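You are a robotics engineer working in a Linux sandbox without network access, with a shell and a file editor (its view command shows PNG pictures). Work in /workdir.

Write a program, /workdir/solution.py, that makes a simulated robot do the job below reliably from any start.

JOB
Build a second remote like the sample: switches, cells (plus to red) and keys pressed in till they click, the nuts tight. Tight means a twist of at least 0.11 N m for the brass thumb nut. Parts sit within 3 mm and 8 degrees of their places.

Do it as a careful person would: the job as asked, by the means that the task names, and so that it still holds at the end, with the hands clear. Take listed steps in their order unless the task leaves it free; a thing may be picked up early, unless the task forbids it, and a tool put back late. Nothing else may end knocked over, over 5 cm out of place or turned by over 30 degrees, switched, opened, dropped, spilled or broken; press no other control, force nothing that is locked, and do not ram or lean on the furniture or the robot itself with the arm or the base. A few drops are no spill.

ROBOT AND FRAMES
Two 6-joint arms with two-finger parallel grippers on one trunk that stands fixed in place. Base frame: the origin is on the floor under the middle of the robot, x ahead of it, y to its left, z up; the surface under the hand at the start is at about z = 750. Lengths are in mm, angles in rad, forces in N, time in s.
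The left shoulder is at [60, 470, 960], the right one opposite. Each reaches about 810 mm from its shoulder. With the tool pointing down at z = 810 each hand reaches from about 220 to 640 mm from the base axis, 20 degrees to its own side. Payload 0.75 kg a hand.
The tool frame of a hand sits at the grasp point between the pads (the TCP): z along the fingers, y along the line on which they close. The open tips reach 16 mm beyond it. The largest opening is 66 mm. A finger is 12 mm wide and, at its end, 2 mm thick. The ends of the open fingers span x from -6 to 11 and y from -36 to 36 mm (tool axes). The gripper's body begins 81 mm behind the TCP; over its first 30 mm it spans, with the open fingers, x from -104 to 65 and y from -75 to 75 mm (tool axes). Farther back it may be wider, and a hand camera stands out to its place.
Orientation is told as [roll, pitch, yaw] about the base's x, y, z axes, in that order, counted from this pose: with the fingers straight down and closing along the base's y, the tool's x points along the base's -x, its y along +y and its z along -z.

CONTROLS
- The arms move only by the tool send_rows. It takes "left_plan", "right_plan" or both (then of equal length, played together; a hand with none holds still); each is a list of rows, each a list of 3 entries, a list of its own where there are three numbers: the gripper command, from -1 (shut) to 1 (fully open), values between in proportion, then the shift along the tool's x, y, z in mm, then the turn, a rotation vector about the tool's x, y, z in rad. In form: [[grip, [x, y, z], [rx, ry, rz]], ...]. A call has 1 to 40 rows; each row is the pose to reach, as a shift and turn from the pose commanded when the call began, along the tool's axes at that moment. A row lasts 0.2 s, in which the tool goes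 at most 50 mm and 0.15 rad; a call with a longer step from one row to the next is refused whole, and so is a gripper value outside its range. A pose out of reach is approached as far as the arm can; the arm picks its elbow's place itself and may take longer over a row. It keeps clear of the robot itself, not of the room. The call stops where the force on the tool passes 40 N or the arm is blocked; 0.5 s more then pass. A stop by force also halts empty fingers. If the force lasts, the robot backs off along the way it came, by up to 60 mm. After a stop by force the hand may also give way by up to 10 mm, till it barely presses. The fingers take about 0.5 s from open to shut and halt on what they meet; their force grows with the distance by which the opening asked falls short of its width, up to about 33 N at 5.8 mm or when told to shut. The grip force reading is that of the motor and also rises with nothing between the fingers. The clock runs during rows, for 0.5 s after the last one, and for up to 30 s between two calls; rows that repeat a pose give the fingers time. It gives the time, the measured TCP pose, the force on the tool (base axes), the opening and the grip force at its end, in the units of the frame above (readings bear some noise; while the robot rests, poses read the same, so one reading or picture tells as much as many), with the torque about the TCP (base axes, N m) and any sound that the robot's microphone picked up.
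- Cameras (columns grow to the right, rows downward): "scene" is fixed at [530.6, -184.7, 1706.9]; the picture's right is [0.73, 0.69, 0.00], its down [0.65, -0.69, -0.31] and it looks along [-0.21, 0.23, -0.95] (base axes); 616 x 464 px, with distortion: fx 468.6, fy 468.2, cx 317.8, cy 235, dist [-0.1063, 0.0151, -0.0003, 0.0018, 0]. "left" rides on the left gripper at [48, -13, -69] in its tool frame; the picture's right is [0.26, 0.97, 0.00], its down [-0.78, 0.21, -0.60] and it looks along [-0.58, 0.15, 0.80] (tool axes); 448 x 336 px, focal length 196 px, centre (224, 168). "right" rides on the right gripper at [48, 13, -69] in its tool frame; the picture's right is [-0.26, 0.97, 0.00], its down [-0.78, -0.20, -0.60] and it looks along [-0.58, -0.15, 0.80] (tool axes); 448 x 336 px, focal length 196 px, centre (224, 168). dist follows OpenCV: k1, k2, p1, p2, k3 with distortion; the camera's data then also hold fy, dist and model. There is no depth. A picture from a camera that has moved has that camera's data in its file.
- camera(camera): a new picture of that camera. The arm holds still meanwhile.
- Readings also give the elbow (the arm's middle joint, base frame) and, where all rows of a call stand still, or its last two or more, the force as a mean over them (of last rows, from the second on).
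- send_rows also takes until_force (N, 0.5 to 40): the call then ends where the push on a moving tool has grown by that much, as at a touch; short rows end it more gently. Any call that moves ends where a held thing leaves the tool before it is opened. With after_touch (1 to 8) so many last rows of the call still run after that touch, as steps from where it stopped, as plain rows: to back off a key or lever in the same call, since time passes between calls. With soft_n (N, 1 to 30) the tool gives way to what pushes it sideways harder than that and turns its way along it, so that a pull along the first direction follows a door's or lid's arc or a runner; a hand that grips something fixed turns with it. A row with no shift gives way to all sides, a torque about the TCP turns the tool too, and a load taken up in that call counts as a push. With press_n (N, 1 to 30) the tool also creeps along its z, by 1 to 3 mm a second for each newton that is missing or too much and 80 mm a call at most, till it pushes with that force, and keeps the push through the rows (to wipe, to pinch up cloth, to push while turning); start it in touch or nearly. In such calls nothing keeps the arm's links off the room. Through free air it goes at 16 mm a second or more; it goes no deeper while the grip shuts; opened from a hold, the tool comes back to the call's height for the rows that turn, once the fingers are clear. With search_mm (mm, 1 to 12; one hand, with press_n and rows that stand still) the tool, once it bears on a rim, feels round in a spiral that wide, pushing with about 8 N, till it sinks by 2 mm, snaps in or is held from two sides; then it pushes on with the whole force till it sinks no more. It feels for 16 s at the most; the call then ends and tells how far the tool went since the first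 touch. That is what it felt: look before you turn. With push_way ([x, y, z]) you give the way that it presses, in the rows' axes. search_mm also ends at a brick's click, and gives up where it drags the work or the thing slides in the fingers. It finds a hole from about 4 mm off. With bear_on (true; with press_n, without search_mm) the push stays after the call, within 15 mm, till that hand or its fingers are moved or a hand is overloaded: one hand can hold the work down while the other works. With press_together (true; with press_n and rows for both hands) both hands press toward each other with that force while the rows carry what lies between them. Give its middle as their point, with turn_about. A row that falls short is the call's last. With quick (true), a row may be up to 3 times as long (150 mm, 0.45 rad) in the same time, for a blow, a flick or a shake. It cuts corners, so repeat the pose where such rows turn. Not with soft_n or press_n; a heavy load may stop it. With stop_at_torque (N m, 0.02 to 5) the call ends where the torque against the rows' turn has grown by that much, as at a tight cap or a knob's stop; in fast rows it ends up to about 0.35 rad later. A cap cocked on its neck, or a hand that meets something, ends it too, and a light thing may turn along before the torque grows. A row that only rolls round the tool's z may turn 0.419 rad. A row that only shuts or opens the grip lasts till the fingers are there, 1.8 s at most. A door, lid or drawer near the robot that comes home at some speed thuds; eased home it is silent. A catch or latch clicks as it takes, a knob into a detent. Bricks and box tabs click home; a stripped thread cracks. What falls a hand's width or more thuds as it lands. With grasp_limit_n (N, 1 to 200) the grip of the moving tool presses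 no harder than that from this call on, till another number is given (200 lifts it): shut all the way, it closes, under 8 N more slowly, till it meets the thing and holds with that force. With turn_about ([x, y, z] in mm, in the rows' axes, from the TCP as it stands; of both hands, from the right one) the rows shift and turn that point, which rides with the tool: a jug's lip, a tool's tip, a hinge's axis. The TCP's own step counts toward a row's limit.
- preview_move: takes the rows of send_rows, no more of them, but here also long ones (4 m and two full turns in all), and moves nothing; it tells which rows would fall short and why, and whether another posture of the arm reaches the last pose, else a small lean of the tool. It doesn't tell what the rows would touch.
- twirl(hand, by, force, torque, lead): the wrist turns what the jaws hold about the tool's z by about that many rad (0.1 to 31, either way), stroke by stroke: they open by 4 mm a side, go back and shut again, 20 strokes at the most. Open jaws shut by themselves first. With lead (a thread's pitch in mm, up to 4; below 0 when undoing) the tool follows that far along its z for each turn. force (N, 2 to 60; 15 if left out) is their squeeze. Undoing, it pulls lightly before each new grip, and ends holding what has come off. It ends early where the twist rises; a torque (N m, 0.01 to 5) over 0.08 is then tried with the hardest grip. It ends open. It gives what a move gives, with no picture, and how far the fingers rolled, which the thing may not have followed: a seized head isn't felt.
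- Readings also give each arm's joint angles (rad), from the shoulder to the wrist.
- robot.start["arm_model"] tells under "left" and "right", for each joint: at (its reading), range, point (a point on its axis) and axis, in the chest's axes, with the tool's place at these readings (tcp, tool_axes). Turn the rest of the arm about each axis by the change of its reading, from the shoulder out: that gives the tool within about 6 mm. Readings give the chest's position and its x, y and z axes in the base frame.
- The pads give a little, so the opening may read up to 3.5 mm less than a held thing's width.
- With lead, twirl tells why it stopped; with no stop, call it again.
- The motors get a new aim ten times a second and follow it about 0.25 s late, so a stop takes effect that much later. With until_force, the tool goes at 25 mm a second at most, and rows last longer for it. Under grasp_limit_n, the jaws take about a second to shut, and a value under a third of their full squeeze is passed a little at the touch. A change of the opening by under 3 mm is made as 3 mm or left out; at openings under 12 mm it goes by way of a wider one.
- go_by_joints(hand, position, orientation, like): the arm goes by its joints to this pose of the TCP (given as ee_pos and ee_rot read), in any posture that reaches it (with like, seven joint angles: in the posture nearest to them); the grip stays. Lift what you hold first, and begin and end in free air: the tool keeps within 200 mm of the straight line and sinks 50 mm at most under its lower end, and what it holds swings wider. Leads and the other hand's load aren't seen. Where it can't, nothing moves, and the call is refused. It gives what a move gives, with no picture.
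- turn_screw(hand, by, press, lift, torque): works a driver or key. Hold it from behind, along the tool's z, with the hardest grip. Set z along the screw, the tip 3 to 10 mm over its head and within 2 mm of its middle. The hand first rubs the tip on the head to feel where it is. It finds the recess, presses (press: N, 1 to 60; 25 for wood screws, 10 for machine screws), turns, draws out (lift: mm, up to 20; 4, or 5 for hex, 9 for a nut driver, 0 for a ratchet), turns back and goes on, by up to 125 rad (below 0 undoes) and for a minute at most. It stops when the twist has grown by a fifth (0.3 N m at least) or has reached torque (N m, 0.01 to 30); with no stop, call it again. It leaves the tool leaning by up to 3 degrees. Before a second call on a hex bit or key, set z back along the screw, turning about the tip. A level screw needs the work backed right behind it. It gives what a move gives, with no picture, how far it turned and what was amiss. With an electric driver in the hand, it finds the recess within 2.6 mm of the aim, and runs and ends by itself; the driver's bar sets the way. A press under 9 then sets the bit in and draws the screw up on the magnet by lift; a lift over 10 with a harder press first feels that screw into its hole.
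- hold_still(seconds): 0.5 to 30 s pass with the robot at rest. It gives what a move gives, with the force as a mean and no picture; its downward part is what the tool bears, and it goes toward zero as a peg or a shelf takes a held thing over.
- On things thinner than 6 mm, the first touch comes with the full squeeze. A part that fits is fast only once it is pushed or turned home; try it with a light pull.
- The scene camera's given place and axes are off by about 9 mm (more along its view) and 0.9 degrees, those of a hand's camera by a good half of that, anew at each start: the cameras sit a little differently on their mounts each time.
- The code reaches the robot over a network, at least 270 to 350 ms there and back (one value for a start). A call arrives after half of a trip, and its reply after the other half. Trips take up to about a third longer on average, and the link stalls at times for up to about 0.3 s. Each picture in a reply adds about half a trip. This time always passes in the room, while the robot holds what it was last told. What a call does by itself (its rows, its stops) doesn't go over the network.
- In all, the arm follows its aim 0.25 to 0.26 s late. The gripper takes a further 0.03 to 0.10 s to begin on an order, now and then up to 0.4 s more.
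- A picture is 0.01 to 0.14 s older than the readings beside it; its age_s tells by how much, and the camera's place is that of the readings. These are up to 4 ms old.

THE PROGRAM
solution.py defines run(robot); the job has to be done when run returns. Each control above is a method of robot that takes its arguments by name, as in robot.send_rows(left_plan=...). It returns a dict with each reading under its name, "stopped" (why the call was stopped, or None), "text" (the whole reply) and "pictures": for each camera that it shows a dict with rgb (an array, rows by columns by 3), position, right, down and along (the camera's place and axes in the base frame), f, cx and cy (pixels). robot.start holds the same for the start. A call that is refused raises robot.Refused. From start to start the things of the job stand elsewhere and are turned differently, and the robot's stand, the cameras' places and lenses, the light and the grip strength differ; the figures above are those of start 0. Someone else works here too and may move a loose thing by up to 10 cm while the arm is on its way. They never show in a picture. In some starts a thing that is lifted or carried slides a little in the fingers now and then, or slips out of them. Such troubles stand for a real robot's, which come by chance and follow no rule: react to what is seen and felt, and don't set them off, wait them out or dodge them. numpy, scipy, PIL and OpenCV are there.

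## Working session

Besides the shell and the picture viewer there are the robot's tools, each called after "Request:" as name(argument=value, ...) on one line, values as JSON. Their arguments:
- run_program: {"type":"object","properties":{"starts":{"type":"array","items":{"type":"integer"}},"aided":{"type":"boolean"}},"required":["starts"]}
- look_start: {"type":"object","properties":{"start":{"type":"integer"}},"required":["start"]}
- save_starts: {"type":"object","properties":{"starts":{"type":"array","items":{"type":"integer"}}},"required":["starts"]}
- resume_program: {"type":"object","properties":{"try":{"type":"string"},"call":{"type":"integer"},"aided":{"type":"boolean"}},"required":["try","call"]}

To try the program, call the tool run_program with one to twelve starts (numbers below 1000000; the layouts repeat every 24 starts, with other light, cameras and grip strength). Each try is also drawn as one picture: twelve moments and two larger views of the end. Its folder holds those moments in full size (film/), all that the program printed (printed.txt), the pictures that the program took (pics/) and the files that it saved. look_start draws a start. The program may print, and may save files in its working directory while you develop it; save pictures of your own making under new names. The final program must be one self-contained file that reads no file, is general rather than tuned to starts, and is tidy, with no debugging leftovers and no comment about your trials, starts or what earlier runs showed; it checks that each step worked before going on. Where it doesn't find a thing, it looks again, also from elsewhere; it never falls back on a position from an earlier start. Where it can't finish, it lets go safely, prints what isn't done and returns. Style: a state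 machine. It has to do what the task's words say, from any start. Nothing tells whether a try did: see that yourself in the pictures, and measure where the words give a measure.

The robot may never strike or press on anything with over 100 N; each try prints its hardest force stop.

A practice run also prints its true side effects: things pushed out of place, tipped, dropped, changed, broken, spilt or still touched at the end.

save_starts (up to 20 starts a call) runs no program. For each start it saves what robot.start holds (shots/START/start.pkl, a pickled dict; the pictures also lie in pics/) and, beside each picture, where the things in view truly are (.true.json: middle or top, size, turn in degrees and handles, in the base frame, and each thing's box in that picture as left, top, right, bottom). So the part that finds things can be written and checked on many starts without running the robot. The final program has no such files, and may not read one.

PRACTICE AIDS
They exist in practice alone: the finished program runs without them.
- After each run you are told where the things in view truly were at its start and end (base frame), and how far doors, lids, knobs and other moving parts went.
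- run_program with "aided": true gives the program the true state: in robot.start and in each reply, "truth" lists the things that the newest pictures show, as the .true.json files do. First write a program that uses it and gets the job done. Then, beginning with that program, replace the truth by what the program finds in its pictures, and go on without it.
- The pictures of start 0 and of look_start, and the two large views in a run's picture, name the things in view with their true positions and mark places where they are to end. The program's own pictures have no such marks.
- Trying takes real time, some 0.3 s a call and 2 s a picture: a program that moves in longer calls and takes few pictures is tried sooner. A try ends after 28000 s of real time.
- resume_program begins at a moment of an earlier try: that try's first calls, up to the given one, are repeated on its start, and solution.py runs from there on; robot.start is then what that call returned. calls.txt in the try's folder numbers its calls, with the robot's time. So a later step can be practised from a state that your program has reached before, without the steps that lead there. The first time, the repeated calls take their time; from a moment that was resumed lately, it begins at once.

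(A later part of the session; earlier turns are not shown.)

```bash
cd /workdir; cat src/60_hand.py
```

```text
# ---------------------------------------------------------------------------- room to move

HAND_BODY = np.vstack([box(np.linspace(-104, 65, 9), np.linspace(-75, 75, 8), [-81]),
                       box((36, 60), (-20, 0, 20), [-62]), box((-25, 0, 28), (-55, -30, 30, 55), [-48])])
FINGER_POINTS = np.array([(-1.2 - .35 * back + share * (12 + .53 * back),
                           side * (.1 * back + outer * (2.2 + .31 * back)), 16 - back)
                          for side in (-1, 1) for back in (0, 4, 9, 15, 22, 30, 40, 52)
                          for share in (0, .33, .67, 1) for outer in (0, 1)])
FINGER_SPREAD = np.repeat([-Y / 2, Y / 2], len(FINGER_POINTS) // 2, 0)
CLUTTER = 35.                                   # the height allowed for whatever lies well off the board
# The robot keeps these balls of the hand (middle, radius) off its stand and off the arm's foot.
HAND_BALLS = np.array([(-99, 0, -114, 41), (2, 41, -84, 55), (2, -41, -84, 55), (64, 0, -79, 24), (2, 36, -44, 51),
                       (2, -36, -44, 51), (2, 36, 2, 33), (2, -36, 2, 33), (0, 0, -165, 60)], float)
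STAND_EDGE, STAND_TOP, FOOT_RADIUS = 166., 830., 84.


class Relief:
    """The height of the table and of all that stands on it, in cells of 1 mm."""
    CORNER = np.array([-330, -640])

    def __init__(self, pieces, clearings=()):
        x, y = np.ogrid[self.CORNER[0]:-self.CORNER[0], self.CORNER[1]:-self.CORNER[1]]
        cluttered = np.uint8((x > BOARD[0] + 55) | (np.abs(y) > BOARD[1] + 55) & (x > -BOARD[0] - 55))
        for place in clearings:
            cv2.circle(cluttered, np.int32(place[:2] - self.CORNER)[::-1], 55, 0, -1)
        self.height = np.where(cluttered, np.float32(CLUTTER), np.float32(TABLE))
        self.height[(np.abs(x) < BOARD[0] - 1) & (np.abs(y) < BOARD[1] - 1)] = 0
        for corners in sorted(pieces, key=lambda corners: corners[:, 2].max()):
            hull = cv2.convexHull(np.int32(8 * (corners[:, :2] - self.CORNER))[:, ::-1].copy())
            cv2.fillConvexPoly(self.height, hull, float(corners[:, 2].max()), shift=3)
        self.widened = {}

    def under(self, points):
        return points[..., 2] - self.gaps(points, 0)

    def gaps(self, points, margin):
        """How high the points are over everything within a margin of them."""
        if margin not in self.widened:
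            disc = cv2.getStructuringElement(cv2.MORPH_ELLIPSE, (2 * margin + 1, 2 * margin + 1))
            self.widened[margin] = cv2.dilate(self.height, disc)
        cells = np.clip(np.rint(points[..., :2]).astype(int) - self.CORNER, 0, -2 * self.CORNER - 1)
        return points[..., 2] - self.widened[margin][cells[..., 0], cells[..., 1]]

    def room(self, tools, opening, margin=1):
        """By how much the hand could sink from these poses before it is too near to something."""
        fingers = FINGER_POINTS + np.multiply.outer(opening, FINGER_SPREAD)
        return np.minimum(self.gaps(carry(tools, fingers), margin).min(-1) - 1,
                          self.gaps(carry(tools, HAND_BODY), 11 + margin).min(-1) - 7)


# ---------------------------------------------------------------------------- a hand with its camera

def tool_axes(yaw, lean):
    """Pointing down, with the camera's side raised by the lean and the whole turned by the yaw."""
    return spin(np.multiply.outer(yaw, Z)) @ spin(np.multiply.outer(lean, Y)) @ POINT_DOWN


class Hand(Arm):
    """An arm that knows from its camera's pictures where it is on the board."""
    LEVEL_VIEW = .64                            # the lean at which the camera looks straight down
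    PARKED = np.array([0, -.1, 1.55, 0, 1.7, 0])

    def leeway(self, tools):
        """How much nearer the hand may come to the robot's stand and to its own arm's foot."""
        x, y, z = np.moveaxis(carry(self.calibration.board @ tools, HAND_BALLS[:, :3]), -1, 0)
        stand = np.hypot(np.maximum(x - STAND_EDGE, 0), np.maximum(z - STAND_TOP, 0))
        foot = np.hypot(x - shoulder(self.side)[0], y - shoulder(self.side)[1]) - FOOT_RADIUS
        return (np.minimum(stand, foot) - HAND_BALLS[:, 3]).min(-1)

    def strain(self, tools):
        """A cost for coming near the joints' limits or the robot; infinite if out of reach."""
        joints = self.calibration.rough_joints(tools)
        spares = np.minimum(joints - JOINT_LOW, JOINT_HIGH - joints)
        spare = np.minimum(spares.min(-1), self.leeway(tools) / 60)
        stretched = np.maximum(1.5 - 15 * np.minimum(spares[..., 1], spares[..., 2] / 1.5), 0)
        return np.where(spare > 0, np.maximum(.8 - 4 * spare, 0) + stretched + .02 * np.abs(joints[..., 5]), np.inf)

    def reaches(self, tools):
        return np.isfinite(self.strain(tools))

    def upright(self, place, roll):
        """The tool pose that points straight down at a place, with the wrist at this angle."""
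        joints = self.calibration.joints(frame(place, tool_axes(-.8 * self.side, 0)))
        return self.calibration.tool(np.r_[joints[:5], self.side * roll])

    def stretch(self, places):
        """How far these places are from the shoulder."""
        return np.linalg.norm(places - carry(inverse(self.calibration.board), [shoulder(self.side)])[0], axis=-1)

    def elbow_bend(self, places):
        """The elbow's angle with the tool pointing straight down at these places."""
        return self.calibration.rough_joints(frame(places, POINT_DOWN))[..., 2] + self.calibration.state[6]

    def travel(self, goal, relief, grip=None, headroom=18.):
        """Goes to a pose by turning the joints evenly, rising over what is in the way."""
        start = self.tool
        tools = np.array([self.calibration.tool(joints)
                          for joints in np.linspace(self.joints, self.calibration.joints(goal), 40)])
        room = relief.room(tools, max(self.grip, grip or 0), 10)
        if len(self.load):
            room = np.minimum(room, relief.gaps(carry(tools, self.load), 10).min(-1))
        level = (tools[:, 2, 3] + headroom - room)[room < headroom].max(initial=-np.inf)
        tools[:, 2, 3] = np.maximum(tools[:, 2, 3], level)
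        tools[1:-1, :3, 3] += np.outer(np.maximum(10 - self.leeway(tools[1:-1]), 0), [1.3, 0, .7])
        steps = np.array([step_between(*pair) for pair in zip(tools, tools[1:])])
        progress = np.cumsum(np.maximum(np.linalg.norm(steps[:, :3], axis=1) / 40,
                                        np.linalg.norm(steps[:, 3:], axis=1) / .12))
        path = [self.calibration.joints(tool) for tool in tools[1:][np.diff(np.ceil(progress), append=1e9) > 0]]
        if level > start[2, 3] + 2:
            rise = self.line(start, tools[0], 25)
            path = rise + rise[-1:] + path
        if level > goal[2, 3] + 2:
            path += path[-1:] + self.line(tools[-1], goal, 20)
        self.follow(path, grip)

    def snap(self):
        reply = self.robot.camera(camera=self.name)
        self.heard += str(reply.get("heard", ""))
        return reply["pictures"][self.name], self.joints, self.grip if not len(self.load) else self.opening

    def blinkered(self, picture, pose, opening):
        """A view in which what the fingers hide is marked."""
        view = View(picture, self.mount)
        for piece, side in itertools.product(FINGER, (-1, 1)):
            view.cover(on_finger(piece, side, opening))
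        view.pose = pose
        return view

    def place(self, shot, case=None):
        """Turns a picture into a view with a true pose, and learns from it about the arm and the case."""
        picture, joints, opening = shot
        tool, doubt = self.calibration.expect(joints)
        view = self.blinkered(picture, tool @ self.mount, opening)
        free = view.free.copy()
        if len(self.load):
            view.cover(carry(tool, self.load), 6)
        balance(view)
        fit = place_camera(view, self.mount, tool, doubt, case)
        if case and case.lies_under(tool[:3, 3], 5):
            pushed = place_camera(view, self.mount, tool, doubt, case, 7.)
            denied = label_share([view], level_stepped(case.pose, pushed[0][6:]), 200) < .25
            fit = pushed if pushed[2][1] > 1.4 * fit[2][1] + 15 and not denied else fit
        step, covariance, (view.board_marks, view.case_marks) = fit
        view.pose = stepped(tool, step[:6]) @ self.mount
        if case and label_share([view], level_stepped(case.pose, step[6:]), 200) < .25:
            case.lost = True
            return self.place(shot)
        if view.board_marks + view.case_marks >= 40:
            self.calibration.learn(step[:6], covariance[:6, :6])
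        if view.case_marks >= 25:
            case.pose, case.doubt = level_stepped(case.pose, step[6:]), covariance[6:, 6:]
            case.unsettle(.6)
        view.pose, view.free = self.calibration.tool(joints) @ self.mount, free
        balance(view)
        return view

    def look(self, case=None):
        return self.place(self.snap(), case)

    def camera_at(self, places, axes):
        """The tool poses that put the camera at these places."""
        return frame(places - axes @ self.mount[:3, 3], axes)

    def effort(self, tools):
        """A measure of how far the joints have to turn to these poses; infinite if out of reach."""
        turns = np.abs(self.calibration.rough_joints(tools) - self.joints) * [2, 2, 2, 1, 1, .6]
        return np.where(self.reaches(tools), turns.max(-1), np.inf)

    def sees(self, tools, points):
        """For each tool pose, which of the points the camera shows clear of the open fingers."""
        view = self.blinkered(self.robot.start["pictures"][self.name], np.eye(4), WIDEST)
        view.free = cv2.erode(view.free, np.ones((25, 25)), borderValue=0)
        return view.shows(view.project(carry(inverse(tools @ self.mount), points)))

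    def vantage(self, place, relief, taken=(), distance=125., axis=np.zeros(3)):
        """A pose that shows a place from near by, from another side than the views taken and along an axis."""
        axes = tool_axes(*box(np.arange(-3, 3.1, .25), (-.75, -.5, -.25, 0, .25), [0]).T[:2])
        ways = axes @ self.mount[:3, :3] @ unit(np.array([0, -.42, 1]))
        tools = self.camera_at(place - distance * ways, axes)
        tools = shifted(tools, np.maximum(12 - relief.room(tools, WIDEST, 10), 0)[:, None] * -ways / -ways[:, 2:])
        apart = [np.linalg.norm(ways - unit(place - view.position), axis=1) for view in taken]
        cost = (.4 * self.effort(tools) - 3 * np.min([np.full(len(ways), .7)] + apart, 0)
                + np.linalg.norm((tools @ self.mount)[:, :3, 3] - place, axis=1) / 50
                + 4 * np.maximum(ways[:, 2] + .75, 0) - 5 * np.minimum(np.abs(ways @ axis), .7))
        if not np.isfinite(cost.min()):
            raise Setback(f"the {self.name} hand cannot get a view of the place")
        return tools[cost.argmin()]

    def calibrate(self, board, relief):
        """Finds the camera's place on the hand and the hand's place over its own end of the board."""
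        self.calibration, shots = Calibration(self.side, board), []
        for along, opening in ((345, 66), (290, 50), (220, 36), (160, 66), (110, 24)):
            leans = np.tile(self.LEVEL_VIEW - np.arange(4) * .1, 2)
            yaws = np.repeat([0, np.pi], 4) - .21 * self.side
            tools = self.camera_at(np.c_[-50 * np.cos(yaws), np.full(8, along * self.side), np.full(8, 205)],
                                   tool_axes(yaws, leans))
            effort = self.effort(tools) - 20 * leans
            if np.isfinite(effort.min()):
                self.travel(tools[effort.argmin()], relief, opening, 40)
                shots.append(self.snap())
        self.mount = fit_mount(self.mount, [(View(picture, self.mount), opening) for picture, _, opening in shots])
        self.lock_on(board, shots)

    def lock_on(self, board, shots):
        """Fits the shots to the board from many first guesses, since one line of its grid looks like the next."""
        trials = []
        for shift in sorted(box(np.arange(-60, 61, 20), np.arange(-40, 41, 20), [0]), key=np.linalg.norm):
            self.calibration = Calibration(self.side, board + np.r_[shift, 0])
            first = self.place(shots[0])
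            if all(np.linalg.norm(first.position - position) > 5 for _, position, _ in trials):
                marks = [first.board_marks] + [self.place(shot).board_marks for shot in shots[1:]]
                trials.append((marks, first.position, self.calibration))
        marks, _, self.calibration = max(trials, key=lambda trial: sum(trial[0]))
        if np.median(marks) < 80:
            raise Setback(f"the {self.name} camera does not show the board's grid")

    def park(self, relief):
        """Draws back to its own side, out of the other arm's way."""
        self.travel(self.calibration.tool(self.PARKED), relief, headroom=40)


def survey_plan(hands, spots, wanted, height, chance):
    """For each hand, tool poses from which every spot is seen that many times."""
    low, high = spots.min(0) - 20, spots.max(0) + 20
    places = np.c_[chance.uniform(low[:2], high[:2], (2500, 2)), np.full(2500, height)]
    axes = tool_axes(chance.uniform(-np.pi, np.pi, 2500), chance.uniform(-.1, .6, 2500))
    options = [(hand, tools[hand.reaches(tools)]) for hand in hands for tools in [hand.camera_at(places, axes)]]
    owners = np.concatenate([[hand.name] * len(tools) for hand, tools in options])
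    tools = np.concatenate([tools for _, tools in options])
    cameras = np.concatenate([(tools @ hand.mount)[:, :3, 3] for hand, tools in options])
    seen = np.concatenate([hand.sees(tools, spots) for hand, tools in options])
    seen &= np.linalg.norm(cameras[:, None] - spots, axis=-1) < 1.28 * height
    need, chosen = np.full(len(spots), float(wanted)), []
    while (gain := seen @ np.maximum(need, 0) ** 2).max() > .012 * len(spots):
        chosen.append(gain.argmax())
        need -= seen[chosen[-1]]
        seen[np.linalg.norm(cameras - cameras[chosen[-1]], axis=1) < 30] = False
    return {hand: tools[chosen][owners[chosen] == hand.name] for hand in hands}
```

```bash
cd /workdir; cat src/75_bench.py
```

```text
# ---------------------------------------------------------------------------- what stands on the bench

def place_at(x, y, z, turn=0.):
    return frame([x, y, z], spin(turn * Z))


SWITCH_SEATS = [place_at(x, y, CASE_FLOOR + 8) for y in SOCKET_Y for x in SOCKET_X]
CELL_SEATS = [place_at(HOLDER_X, y + .9, CASE_FLOOR + 7.6, -np.pi / 2) for y in HOLDER_Y]
PLATE_SEAT = place_at(PLATE_X, 0, POST_TOP + 2.5, np.pi / 2)
KEY_SEATS = [place_at(PLATE_X, y, POST_TOP + 9) for y in SOCKET_Y]
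NUT_SEATS = [place_at(PLATE_X, y, POST_TOP + 12.3) for y in POST_Y]
POSTS = np.array([place_at(PLATE_X, y, POST_TOP - 7) for y in POST_Y])
CASE_PIECES = ([box((-55, 55), (-92, 92), [CASE_FLOOR])] + CASE_WALLS
               + [box((x - 16, x + 16), (y - 7, y + 7), [SOCKET_RIM]) for x in SOCKET_X for y in SOCKET_Y]
               + [corners * [1.8, 1, 1] - [.8 * HOLDER_X, 0, 0] for corners, _ in CASE_LABELS]
               + [drum(radius, 0, top) + [PLATE_X, y, 0]
                  for y in POST_Y for radius, top in ((6.5, POST_TOP), (4, STUD_TOP))])
SAMPLE_PIECES = [box((-57, 57), (-94, 94), [26]), box((-14, 46), (-90, 90), [50])]
# What a part lies on or between at first, in its own frame.
PROPS = {PLATE: [box((x - 5, x + 5), (-35, 35), [-2.5]) for x in (-33, 33)],
         CELL: [box((-16, 16), (y - 2, y + 2), [-3.1]) for y in (-9.2, 9.2)]}
SURE = .65                                      # the likeness above which a find is no mere shadow
BENCH_SPOTS = box(np.linspace(-135, 140, 12), np.linspace(-445, 420, 36), [0])


class Part:
    def __init__(self, shape, colour, pose):
        self.shape, self.colour, self.pose = shape, colour, pose
        self.layer = LAYERS[colour]
        self.seat = None                        # its pose in the case, once it is fitted
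        self.setbacks = self.misses = 0
        self.doubt = 0.                         # above 0 while it may be a mere shadow
        self.hinders = False                    # whether it keeps the fingers off another part
        self.polarity = 0.                      # for a cell: how clearly its plus end is known to lie toward +x

    @property
    def place(self):
        return self.pose[:3, 3]

    @property
    def corners(self):
        return carry(self.pose, self.shape.corners)

    @property
    def urgent(self):
        """Whether it is to be moved at once, as it is in the way or off the board toward the table's edge."""
        return (self.hinders or self.place[0] < -BOARD[0]) and not self.doubt and self.setbacks < 2

    def orient(self, views):
        """Turns a cell's pose the right way round; its ends can be told apart only off the case."""
        pose = levelled(self.pose, self.pose[:3, 0])
        evidence = self.polarity + plus_evidence(views, pose) * (pose[2, 3] < CASE_FLOOR)
        self.pose, self.polarity = levelled(pose, np.copysign(1, evidence) * pose[:3, 0]), min(abs(evidence), 1.5)

    def covers(self, place):
        return (np.abs(carry(inverse(self.pose), [place])[0]) < self.shape.corners.max(0) + 2).all()

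    def gap_to(self, other):
        return cdist(*(carry(part.pose, part.shape.points)[:, :2] for part in (self, other))).min()

    def likeness(self, views):
        return mean_likeness(self.shape, self.layer, views, self.pose[None])[0]


def spots_round(place):
    """The spots to which a part may have rolled or been moved."""
    spots = np.r_[place[:2], 0] + box(*[np.arange(-125, 126, 25)] * 2, [0])
    return spots[(np.linalg.norm(spots[:, :2] - place[:2], axis=1) < 130) & (spots[:, 0] > BENCH_SPOTS[:, 0].min())]


def plain_background(view, case):
    """The pixels in which the clear plate lies before the board or before a switch, not before the case."""
    plain = ~hull_mask(view.project(carry(case, CASE_BASE * 1.03)), view.free.shape)
    for seat in SWITCH_SEATS:
        plain |= hull_mask(view.project(carry(case @ seat, box((-13, 13), (-4, 4), (0, 7.5)))), view.free.shape)
    return plain


class Mosaic:
    """The bench from straight above, pieced together from views; it keeps track of what is accounted for."""
    CELL, LOW, HIGH = 2., np.array([-150, -560]), np.array([220, 560])

    def __init__(self, views, ground):
        cells = np.moveaxis(np.mgrid[self.LOW[0]:self.HIGH[0]:self.CELL, self.LOW[1]:self.HIGH[1]:self.CELL], 0, -1)
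        self.points = np.dstack([cells, blurred(np.float32(ground(np.dstack([cells, cells[..., 0]]))), 4) + 6])
        at_end = np.abs(np.abs(cells[..., 1]) - BOARD[1]) < 14
        stack = []
        for view in views:
            pixels = view.project(self.points)
            seen = view.shows(pixels) & (np.linalg.norm(self.points - view.position, axis=-1) < 290)
            seen = cv2.erode(np.uint8(seen), np.ones((5, 5))) > 0
            across, along = np.abs(np.gradient(blurred(view.sample(view.layer("shade"), pixels), .5)))
            edges = np.minimum(np.where(at_end, across * (np.abs(cells[..., 0]) < BOARD[0] - 10), along), .16) * seen
            spots = cv2.dilate(np.clip(np.maximum(view.layer("rivet"), view.layer("button")), 0, 1), np.ones((11, 11)))
            detail = blurred(np.float32(edges), 2.6) / .07 + view.sample(spots, pixels)
            layers = np.dstack([view.sample(view.rgb / view.white, pixels), detail])
            stack.append(np.float16(np.where(seen[..., None], layers, 99)))
            view.layers.clear()
        stack = np.sort(stack, 0)
        count = (stack[..., :1] < 99).sum(0, keepdims=True)
        middle = sum(np.take_along_axis(stack, index // 2, 0)[0] for index in (np.maximum(count - 1, 0), count)) / 2
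        self.seen = count[0, ..., 0] > 0
        self.colours, self.detail = np.float32(middle[..., :3]), np.float32(middle[..., 3])
        self.open = np.uint8(self.seen)

    def close(self, corners, margin):
        """Takes the ground under a convex piece for accounted for."""
        hull = cv2.convexHull(np.int32((corners[:, :2] - self.LOW) / self.CELL + .5)[:, ::-1].copy())
        cv2.fillConvexPoly(self.open, hull, 0)
        cv2.polylines(self.open, [hull], True, 0, int(2 * margin / self.CELL + 1))

    def mask(self, colour):
        return np.float32(is_colour(self.colours, colour) & (self.open > 0))

    def oblong(self, half):
        """The pose of the best pale green oblong of this size, or None."""
        pattern = oblong_pattern(np.array(half), self.CELL)
        size = int(np.hypot(*pattern.shape)) | 1
        evidence = self.mask("pale green") + .6 * sum(self.mask(colour) for colour in KEY_COLOURS[:3] + ("orange",))
        best = .3 * pattern[pattern > 0].sum(), None
        for turn in range(0, 180, 2):
            warp = cv2.getRotationMatrix2D((np.array(pattern.shape[::-1]) - 1) / 2, turn, 1)
            warp[:, 2] += (size - np.array(pattern.shape[::-1])) / 2
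            turned = cv2.warpAffine(pattern, warp, (size, size))
            scores = cv2.filter2D(evidence, -1, turned, borderType=cv2.BORDER_CONSTANT)
            _, score, _, (column, row) = cv2.minMaxLoc(scores)
            if score > best[0]:
                best = score, place_at(*self.points[row, column, :2], 0, np.radians(turn))
        return best[1]

    def blob(self, colour, handicap):
        """The middle of the best patch of this colour, or None."""
        evidence = self.mask(colour)
        if colour == "black":
            evidence *= np.minimum(self.detail + terrain(self.points) / -TABLE * .5, 1.5) / 1.2
        _, height, _, (column, row) = cv2.minMaxLoc(blurred(evidence, 3) * self.open * (1 - handicap))
        return self.points[row, column] if height > .3 else None


def fit_case(views, pose):
    """Fits a case to the views, either way round; None if its labels do not show."""
    fits = []
    for turn in (0, np.pi):
        fitted = pose @ place_at(0, 0, 0, turn)
        for margin in (6, 4, 2, 2):
            rows = np.vstack([case_marks(view, fitted, [CASE_BASE], fitted[:3, 3], margin) for view in views])[:, 6:]
            step, _ = robust_solve(rows[:, :3], rows[:, 3], rows[:, 4], np.diag([25, 25, .01]), np.zeros(3), (3, 2, 1))
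            fitted = level_stepped(fitted, step)
        fits.append(fitted)
    return next((Case(pose) for pose in fits if label_share(views, pose) > .6), None)


def key_order(views, case):
    """The colours of the keys on a case, and how well they show."""
    tops = [carry(case.pose @ seat, box(np.arange(-18, 19, 4), (-3, 0, 3), [6])) for seat in KEY_SEATS]
    shares = [{colour: colour_share(views_of(views, top.mean(0), 10) or views, top, colour) for colour in KEY_COLOURS}
              for top in tops]
    return max(((order, np.mean([share[colour] for share, colour in zip(shares, order)]))
                for order in itertools.permutations(KEY_COLOURS)), key=lambda fit: fit[1])


class Bench:
    """What is known of the case, the sample and the parts."""

    def __init__(self):
        self.case = self.sample = self.order = None
        self.parts, self.clutter = [], []
        self.haunts = []                        # where parts that are missing were last seen
        self.leniency = 0.                      # how much less of a likeness will do, while a part stays missing

    def lose(self, part):
        if part in self.parts:
            self.parts.remove(part)
            self.haunts += [] if part.doubt else [part.place]

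    def knows(self, find, but=None):
        """Whether a find lies where a known part does."""
        return any(part.covers(find.place) or find.covers(part.place) for part in self.parts if part is not but)

    def remoteness(self, points):
        """A handicap for what lies well off the board, among things that are no part of the job."""
        off_board = (np.abs(points[..., :2] - [10, 0]) - BOARD - 30).max(-1)
        off_haunts = [np.maximum(np.linalg.norm((points - haunt)[..., :2], axis=-1) - 100, 7) for haunt in self.haunts]
        return np.clip(np.min([off_board] + off_haunts, 0) / 50, 0, .45)

    def pieces(self):
        """The pieces of the case and of what is fitted to it."""
        fitted = [part for part in self.parts if part.seat is not None]
        for part in fitted:
            part.pose = self.case.pose @ part.seat
        return [carry(self.case.pose, piece) for piece in CASE_PIECES if self.case] + [part.corners for part in fitted]

    def relief(self, without=None):
        if not (self.case and self.sample):
            return Relief([box((-150, 150), (-460, 460), [62])])
        loose = [part for part in self.parts if part.seat is None]
        return Relief(self.pieces() + self.surroundings(without), [part.place for part in loose])

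    def surroundings(self, without=None):
        """The pieces of all that stands round the case."""
        return (self.clutter + [carry(self.sample.pose, piece) for piece in SAMPLE_PIECES]
                + [part.corners for part in self.parts if part.seat is None and part is not without])

    def stands(self):
        """The poses on the board to which the case can be drawn without meeting anything, and how far off they are."""
        shifts = box(np.arange(-48, 49, 4), np.arange(-72, 73, 4), [0])
        base = carry(self.case.pose, box(np.linspace(-55, 55, 12), np.linspace(-92, 92, 20), [0]))
        relief = Relief(self.surroundings())
        blocked = [(np.abs(relief.gaps(base + share * shifts[:, None], 4)) > .5).sum(1) for share in (0, .5, 1)]
        shifts = shifts[np.maximum(blocked[1], blocked[2]) <= blocked[0]]
        return shifted(self.case.pose, shifts), np.linalg.norm(shifts, axis=1)

    def identify(self, shapes, colour, views, place):
        """The part of any of these shapes that best fits the views round a place, and its likeness."""
        finds = []
        for shape in sorted(shapes, key=lambda shape: shape.radius):
            if not finds or finds[-1][1] < .9:
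                finds.append(self.match(shape, colour, views, place, shape.radius * (.7 if colour == "black" else .45)))
        return max(finds, key=lambda find: find[1])

    def match(self, shape, colour, views, place, span):
        """The part of this kind that best fits the views within a span of a place, and its likeness."""
        ground = Relief(self.pieces()).under if self.case.lies_under(place, 5) else terrain
        pose, score = match(shape, LAYERS[colour], views, place, span, ground)
        if shape is PLATE:                      # it goes on the way round that it lies
            pose = pose @ frame(axes=spin(np.pi * Z * (pose[:3, 0] @ self.case.pose[:3, 1] < 0)))
            pose = pose @ frame(axes=spin(np.pi * X * (pose[2, 2] < 0)))
        return Part(shape, colour, pose), score

    def find_cases(self, views):
        """Finds the case and the sample anew, unless the views agree with where they were."""
        known = [case for case in (self.case, self.sample)
                 if case and not case.lost and not label_share(views, case.pose) < .55]
        mosaic = Mosaic(views, terrain)
        for case in known:
            mosaic.close(carry(case.pose, CASE_BASE), 2)
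        for _ in range(4):
            if len(known) == 2 or (pose := mosaic.oblong(CASE_BASE.max(0)[:2])) is None:
                break
            mosaic.close(carry(pose, CASE_BASE), 2)
            if found := fit_case(views, pose):
                order, share = key_order(views, found)
                if self.case in known or (self.sample not in known and share > .4):
                    self.sample, self.order = found, self.order or order
                else:
                    found.solids = self.case.solids if self.case else found.solids
                    self.case = found
                known.append(found)
        if not (self.case and self.sample) or self.case.lost:
            raise Setback("the case and the sample are not both in sight")

    def take_stock(self, views, kinds, at_work):
        """Finds the case, the sample and the loose parts of these kinds (shape, colour) that the views show."""
        self.find_cases(views)
        mosaic = Mosaic(views, Relief(self.pieces()).under)
        mosaic.close(carry(self.sample.pose, CASE_BASE), 12)
        for part in list(self.parts):
            near = views_of(views, part.place, 15)
            if part.seat is None and part is not at_work and len(near) > 1 and (part.doubt or part.likeness(near) < .3):
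                self.lose(part)
            else:
                mosaic.close(part.corners, 4)
        loose = [(part.shape, part.colour) for part in self.parts if part.seat is None and not part.doubt]
        missing = Counter(kinds) - Counter(loose)
        for colour in sorted({colour for _, colour in missing}, key=lambda colour: (colour == "black", colour)):
            shapes = {shape for shape, of in kinds if of == colour}
            finds = self.candidates(views, mosaic, colour, shapes, sum(missing[shape, colour] for shape in shapes))
            for part, score in sorted(finds, key=lambda find: -find[1]):
                part.doubt = max(SURE - score, 0) * (colour == "black")
                wanted = any(missing[shape, colour] > 0 for shape in (shapes if part.doubt else [part.shape]))
                if wanted and score > .4 - self.leniency and not self.knows(part):
                    missing[part.shape, colour] -= not part.doubt
                    if part.shape is CELL:
                        part.pose = levelled(part.pose, part.pose[:3, 0])
                    self.parts.append(part)
                    self.clutter += [carry(laid_flat(part.shape, part.pose), prop)
                                     for prop in PROPS.get(part.shape, [])]
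        if not +missing:
            self.haunts = []

    def candidates(self, views, mosaic, colour, shapes, count):
        """Finds (part, likeness) among the patches of this colour, till so many of them are sure."""
        if colour == "pale green":
            opened = mosaic.open.copy()
            mosaic.close(carry(self.case.pose, CASE_BASE), 2)
            pose, mosaic.open = mosaic.oblong(PLATE.corners.max(0)[:2]), opened
            if pose is not None and (near := views_of(views, pose[:3, 3], 60)):
                yield self.match(PLATE, colour, near, pose[:3, 3], 3)
            return
        handicap = self.remoteness(mosaic.points)
        for _ in range(26):
            if count == 0 or (place := mosaic.blob(colour, handicap)) is None:
                return
            mosaic.close(place + drum(5, 0, 0), 3)
            if near := views_of(views, place, 15):
                part, score = self.identify(shapes, colour, near, place)
                score -= self.remoteness(part.place) + .25 / len(near) ** 2
                if score > SURE - .1 and not self.knows(part):
                    mosaic.close(part.corners, 5)
                    count -= score > SURE
                yield part, score
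```

```bash
cd /workdir; python3 build.py final; python3 - <<'E'
import ast,re,collections
src=open('solution.py').read()
t=ast.parse(src)
print('lines',src.count('\n'),'long',[i+1 for i,l in enumerate(src.split('\n')) if len(l)>120])
names=collections.Counter(re.findall(r'[A-Za-z_][A-Za-z_0-9]*',src))
for n in ast.walk(t):
    if isinstance(n,(ast.FunctionDef,ast.ClassDef)) and names[n.name]<2: print('unused',n.name)
for n in t.body:
    if isinstance(n,ast.Assign):
        for x in ast.walk(n):
            if isinstance(x,ast.Name) and isinstance(x.ctx,ast.Store) and names[x.id]<2: print('unused',x.id)
for n in ast.walk(t):
    if isinstance(n,ast.Attribute) and isinstance(n.ctx,ast.Store) and names[n.attr]<2: print('unused attr',n.attr)
    if isinstance(n,ast.FunctionDef):
        used={x.id for x in ast.walk(n) if isinstance(x,ast.Name) and isinstance(x.ctx,ast.Load)}
        for a in n.args.args:
            if a.arg not in used and a.arg!='self': print('unused arg',n.name,a.arg)
        for x in ast.walk(n):
            if isinstance(x,ast.Name) and isinstance(x.ctx,ast.Store) and x.id not in used and x.id!='_': print('unused var',n.name,x.id)
E
grep -n -i -E "open\(|pickle|truth|print\(|trial|earlier|start [0-9]|debug|TODO\b" solution.py | grep -v "self.todo\|\.todo" ; grep -n "#\|\"\"\"" src/30_view.py src/40_board.py src/50_parts.py | cut -c1-170
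```

```text
lines 2476 long []
unused var locate_board green
1306:        trials = []
1310:            if all(np.linalg.norm(first.position - position) > 5 for _, position, _ in trials):
1312:                trials.append((marks, first.position, self.calibration))
1313:        marks, _, self.calibration = max(trials, key=lambda trial: sum(trial[0]))
1856:            print(f"Setback in {state.__name__}: {trouble}")
2470:            print("Not fitted: " + ", ".join(f"{count} x {name}" for name, count in left.items()))
2472:            print("The remote is built; its nuts held " + " and ".join(f"{twist:.2f} N m" for twist in self.twists))
src/30_view.py:3:# ---------------------------------------------------------------------------- pictures
src/30_view.py:5:# A finger is made of two convex pieces; y counts outward from half the opening.
src/30_view.py:10:# The straight stretches of its outline: from, to, and a point inside the finger.
src/30_view.py:29:    """From 0 to 1 for white-balanced colours that are too bright or too coloured for a black part."""
src/30_view.py:45:    """A picture, with the pose of its camera."""
src/30_view.py:70:        """By how many px the points move along their normals for a step about the pivot."""
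src/30_view.py:88:        """Marks the pixels behind a convex piece as hidden."""
src/30_view.py:94:        """A picture in which things of one kind stand out; a clear edge is a step of about 1."""
src/30_view.py:118:        """The layer's slopes as step heights, with none along the board's rim and the fingers."""
src/30_view.py:128:        """The pixels on the board's rim."""
src/30_view.py:136:        """The layer across edges, in half-pixel steps to 4 px beyond the reach."""
src/30_view.py:147:        """The offset (px) and the height of the best peak of each response within its reach."""
src/30_view.py:159:        """The pixels of points on edges, the edges' normals there and their px per mm outward."""
src/30_view.py:166:        """Points along the outline of a convex piece, and the outward normals in the picture."""
src/30_view.py:180:    """The camera's pose on the hand, from the fingers' outlines in pictures with their openings."""
src/40_board.py:3:# ---------------------------------------------------------------------------- the board and the case
src/40_board.py:5:BOARD = np.array([105.5, 420.])                 # half the board's width and length
src/40_board.py:6:SHEET = np.array([104.2, 418.7])                # the same for the light sheet on it
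src/40_board.py:7:TABLE = -9.                                     # the table's top
src/40_board.py:26:# The case, in its own frame: the cell holders lie on its -x side, with their red ends toward -y.
src/40_board.py:42:    """Where a case stands, and the covariance of its x, y and turn."""
src/40_board.py:46:        self.lost = False                       # whether a picture has shown that it stands there no more
src/40_board.py:47:        self.solids = [CASE_BASE]               # its pale green pieces; the plate joins them
src/40_board.py:51:        """Allows for its having been pushed about that far."""
src/40_board.py:58:        """Allows for its having been turned about a place, by about that angle."""
src/40_board.py:64:    """For white-balanced colours: red less green and green less blue, as shares of the brightest."""
src/40_board.py:77:    """How much of what the views show at these points has this colour."""
src/40_board.py:84:    """How much of a case's labels the views show in their colours; not a number if they cannot tell."""
src/40_board.py:97:    """Weights that favour a filled oblong with nothing like it round about."""
src/40_board.py:103:    """The board's middle and turn in the base frame, from the scene camera."""
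src/40_board.py:124:    """Takes the board's colour in this picture for white."""
src/40_board.py:135:    """Rows of slopes, offset and weight for the grid lines and the rim that a picture shows."""
src/40_board.py:161:    """The same for the case's outline, labels and holder walls, with the slopes for its own step."""
src/40_board.py:184:    """Fits the tool's pose, and the case's place with it, to a picture; the case may have had a push.
src/40_board.py:188:    """
src/50_parts.py:3:# ---------------------------------------------------------------------------- the parts' shapes
src/50_parts.py:9:    """A part made of prisms, in its own frame: x runs along it and z is up once it is fitted.
src/50_parts.py:14:    """
src/50_parts.py:38:        self.girth = 4 * self.radius / spacing  # about how many points lie on the outline
src/50_parts.py:40:        # For each line of sight and edge point: no other piece lies before it (clear), nor behind it (bare).
src/50_parts.py:71:MARK_SLANTS = {"rivet": .15, "button": -.25, "bore": .4}     # the cosine of the widest angle at which they show
src/50_parts.py:72:STICK_TOP = 8.5                                 # the plate lies on two sticks
src/50_parts.py:75:          "pale green": "pale green"}          # in which layer a thing of each colour stands out
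src/50_parts.py:79:    """The height of the board or the table under these points."""
src/50_parts.py:84:    """The poses, lowered or raised till the shape touches the ground."""
src/50_parts.py:89:# ---------------------------------------------------------------------------- matching shapes to pictures
src/50_parts.py:92:    """Which edge points are on an outline (+-1, by the face in view), and how clearly on a crease.
src/50_parts.py:95:    """
src/50_parts.py:106:    """For each mark: its places at these poses, whether the camera can see it there, its layer."""
src/50_parts.py:114:    """What the marks add to the likeness of each pose, or take from it."""
src/50_parts.py:124:    """For each pose and edge point: the layer's step across and along the edge, and how far that is in full view."""
src/50_parts.py:137:    """How well a picture shows the shape at each pose: about 0 for not at all, about 1 for well."""
src/50_parts.py:150:    """The same for a black part, which may lie on the black table: faint edges count, but both ends have to show."""
src/50_parts.py:160:    strange = (np.sum(strangeness, 0) - np.max(strangeness, 0)) / max(len(views) - 1, 1)    # one view may show a glare
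src/50_parts.py:165:    """Rows of slopes, offset and weight for what a picture shows of the shape near a pose."""
src/50_parts.py:193:    """Fits a pose to the edges in the pictures, within its doubt."""
src/50_parts.py:208:    """The nearest pose in which the shape lies flat on the board, the table or the plate's sticks."""
src/50_parts.py:224:    """Whether the shape could lean on the board's rim from near this place."""
src/50_parts.py:229:    """Polishes a pose as lying flat and, where it could lean, freely. Gives the better one and its likeness."""
src/50_parts.py:246:    """The best pose of a shape that lies within a span of a place, and its likeness."""
src/50_parts.py:280:    """The nearest pictures that show all round a place, from spots that differ."""
src/50_parts.py:293:    """How a part lies in the fingers, given to about doubt mm, allowing for its having slid between them."""
src/50_parts.py:308:    """How clearly a cell's plus end lies toward its +x: the grey nub there is smaller than the minus end's disc."""
src/50_parts.py:324:    """A cell's pose with its x axis toward this way and its y axis level."""
```

```bash
cd /workdir; sed -i 's/trials/fits/g; s/lambda trial: sum(trial\[0\])/lambda fit: sum(fit[0])/' src/60_hand.py; grep -n "fits" src/60_hand.py; python3 build.py final; python3 -c "import solution"; cp -r src tmp/src_034; cp solution.py tmp/final_034.py
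```

```text
208:        fits = []
212:            if all(np.linalg.norm(first.position - position) > 5 for _, position, _ in fits):
214:                fits.append((marks, first.position, self.calibration))
215:        marks, _, self.calibration = max(fits, key=lambda fit: sum(fit[0]))
```

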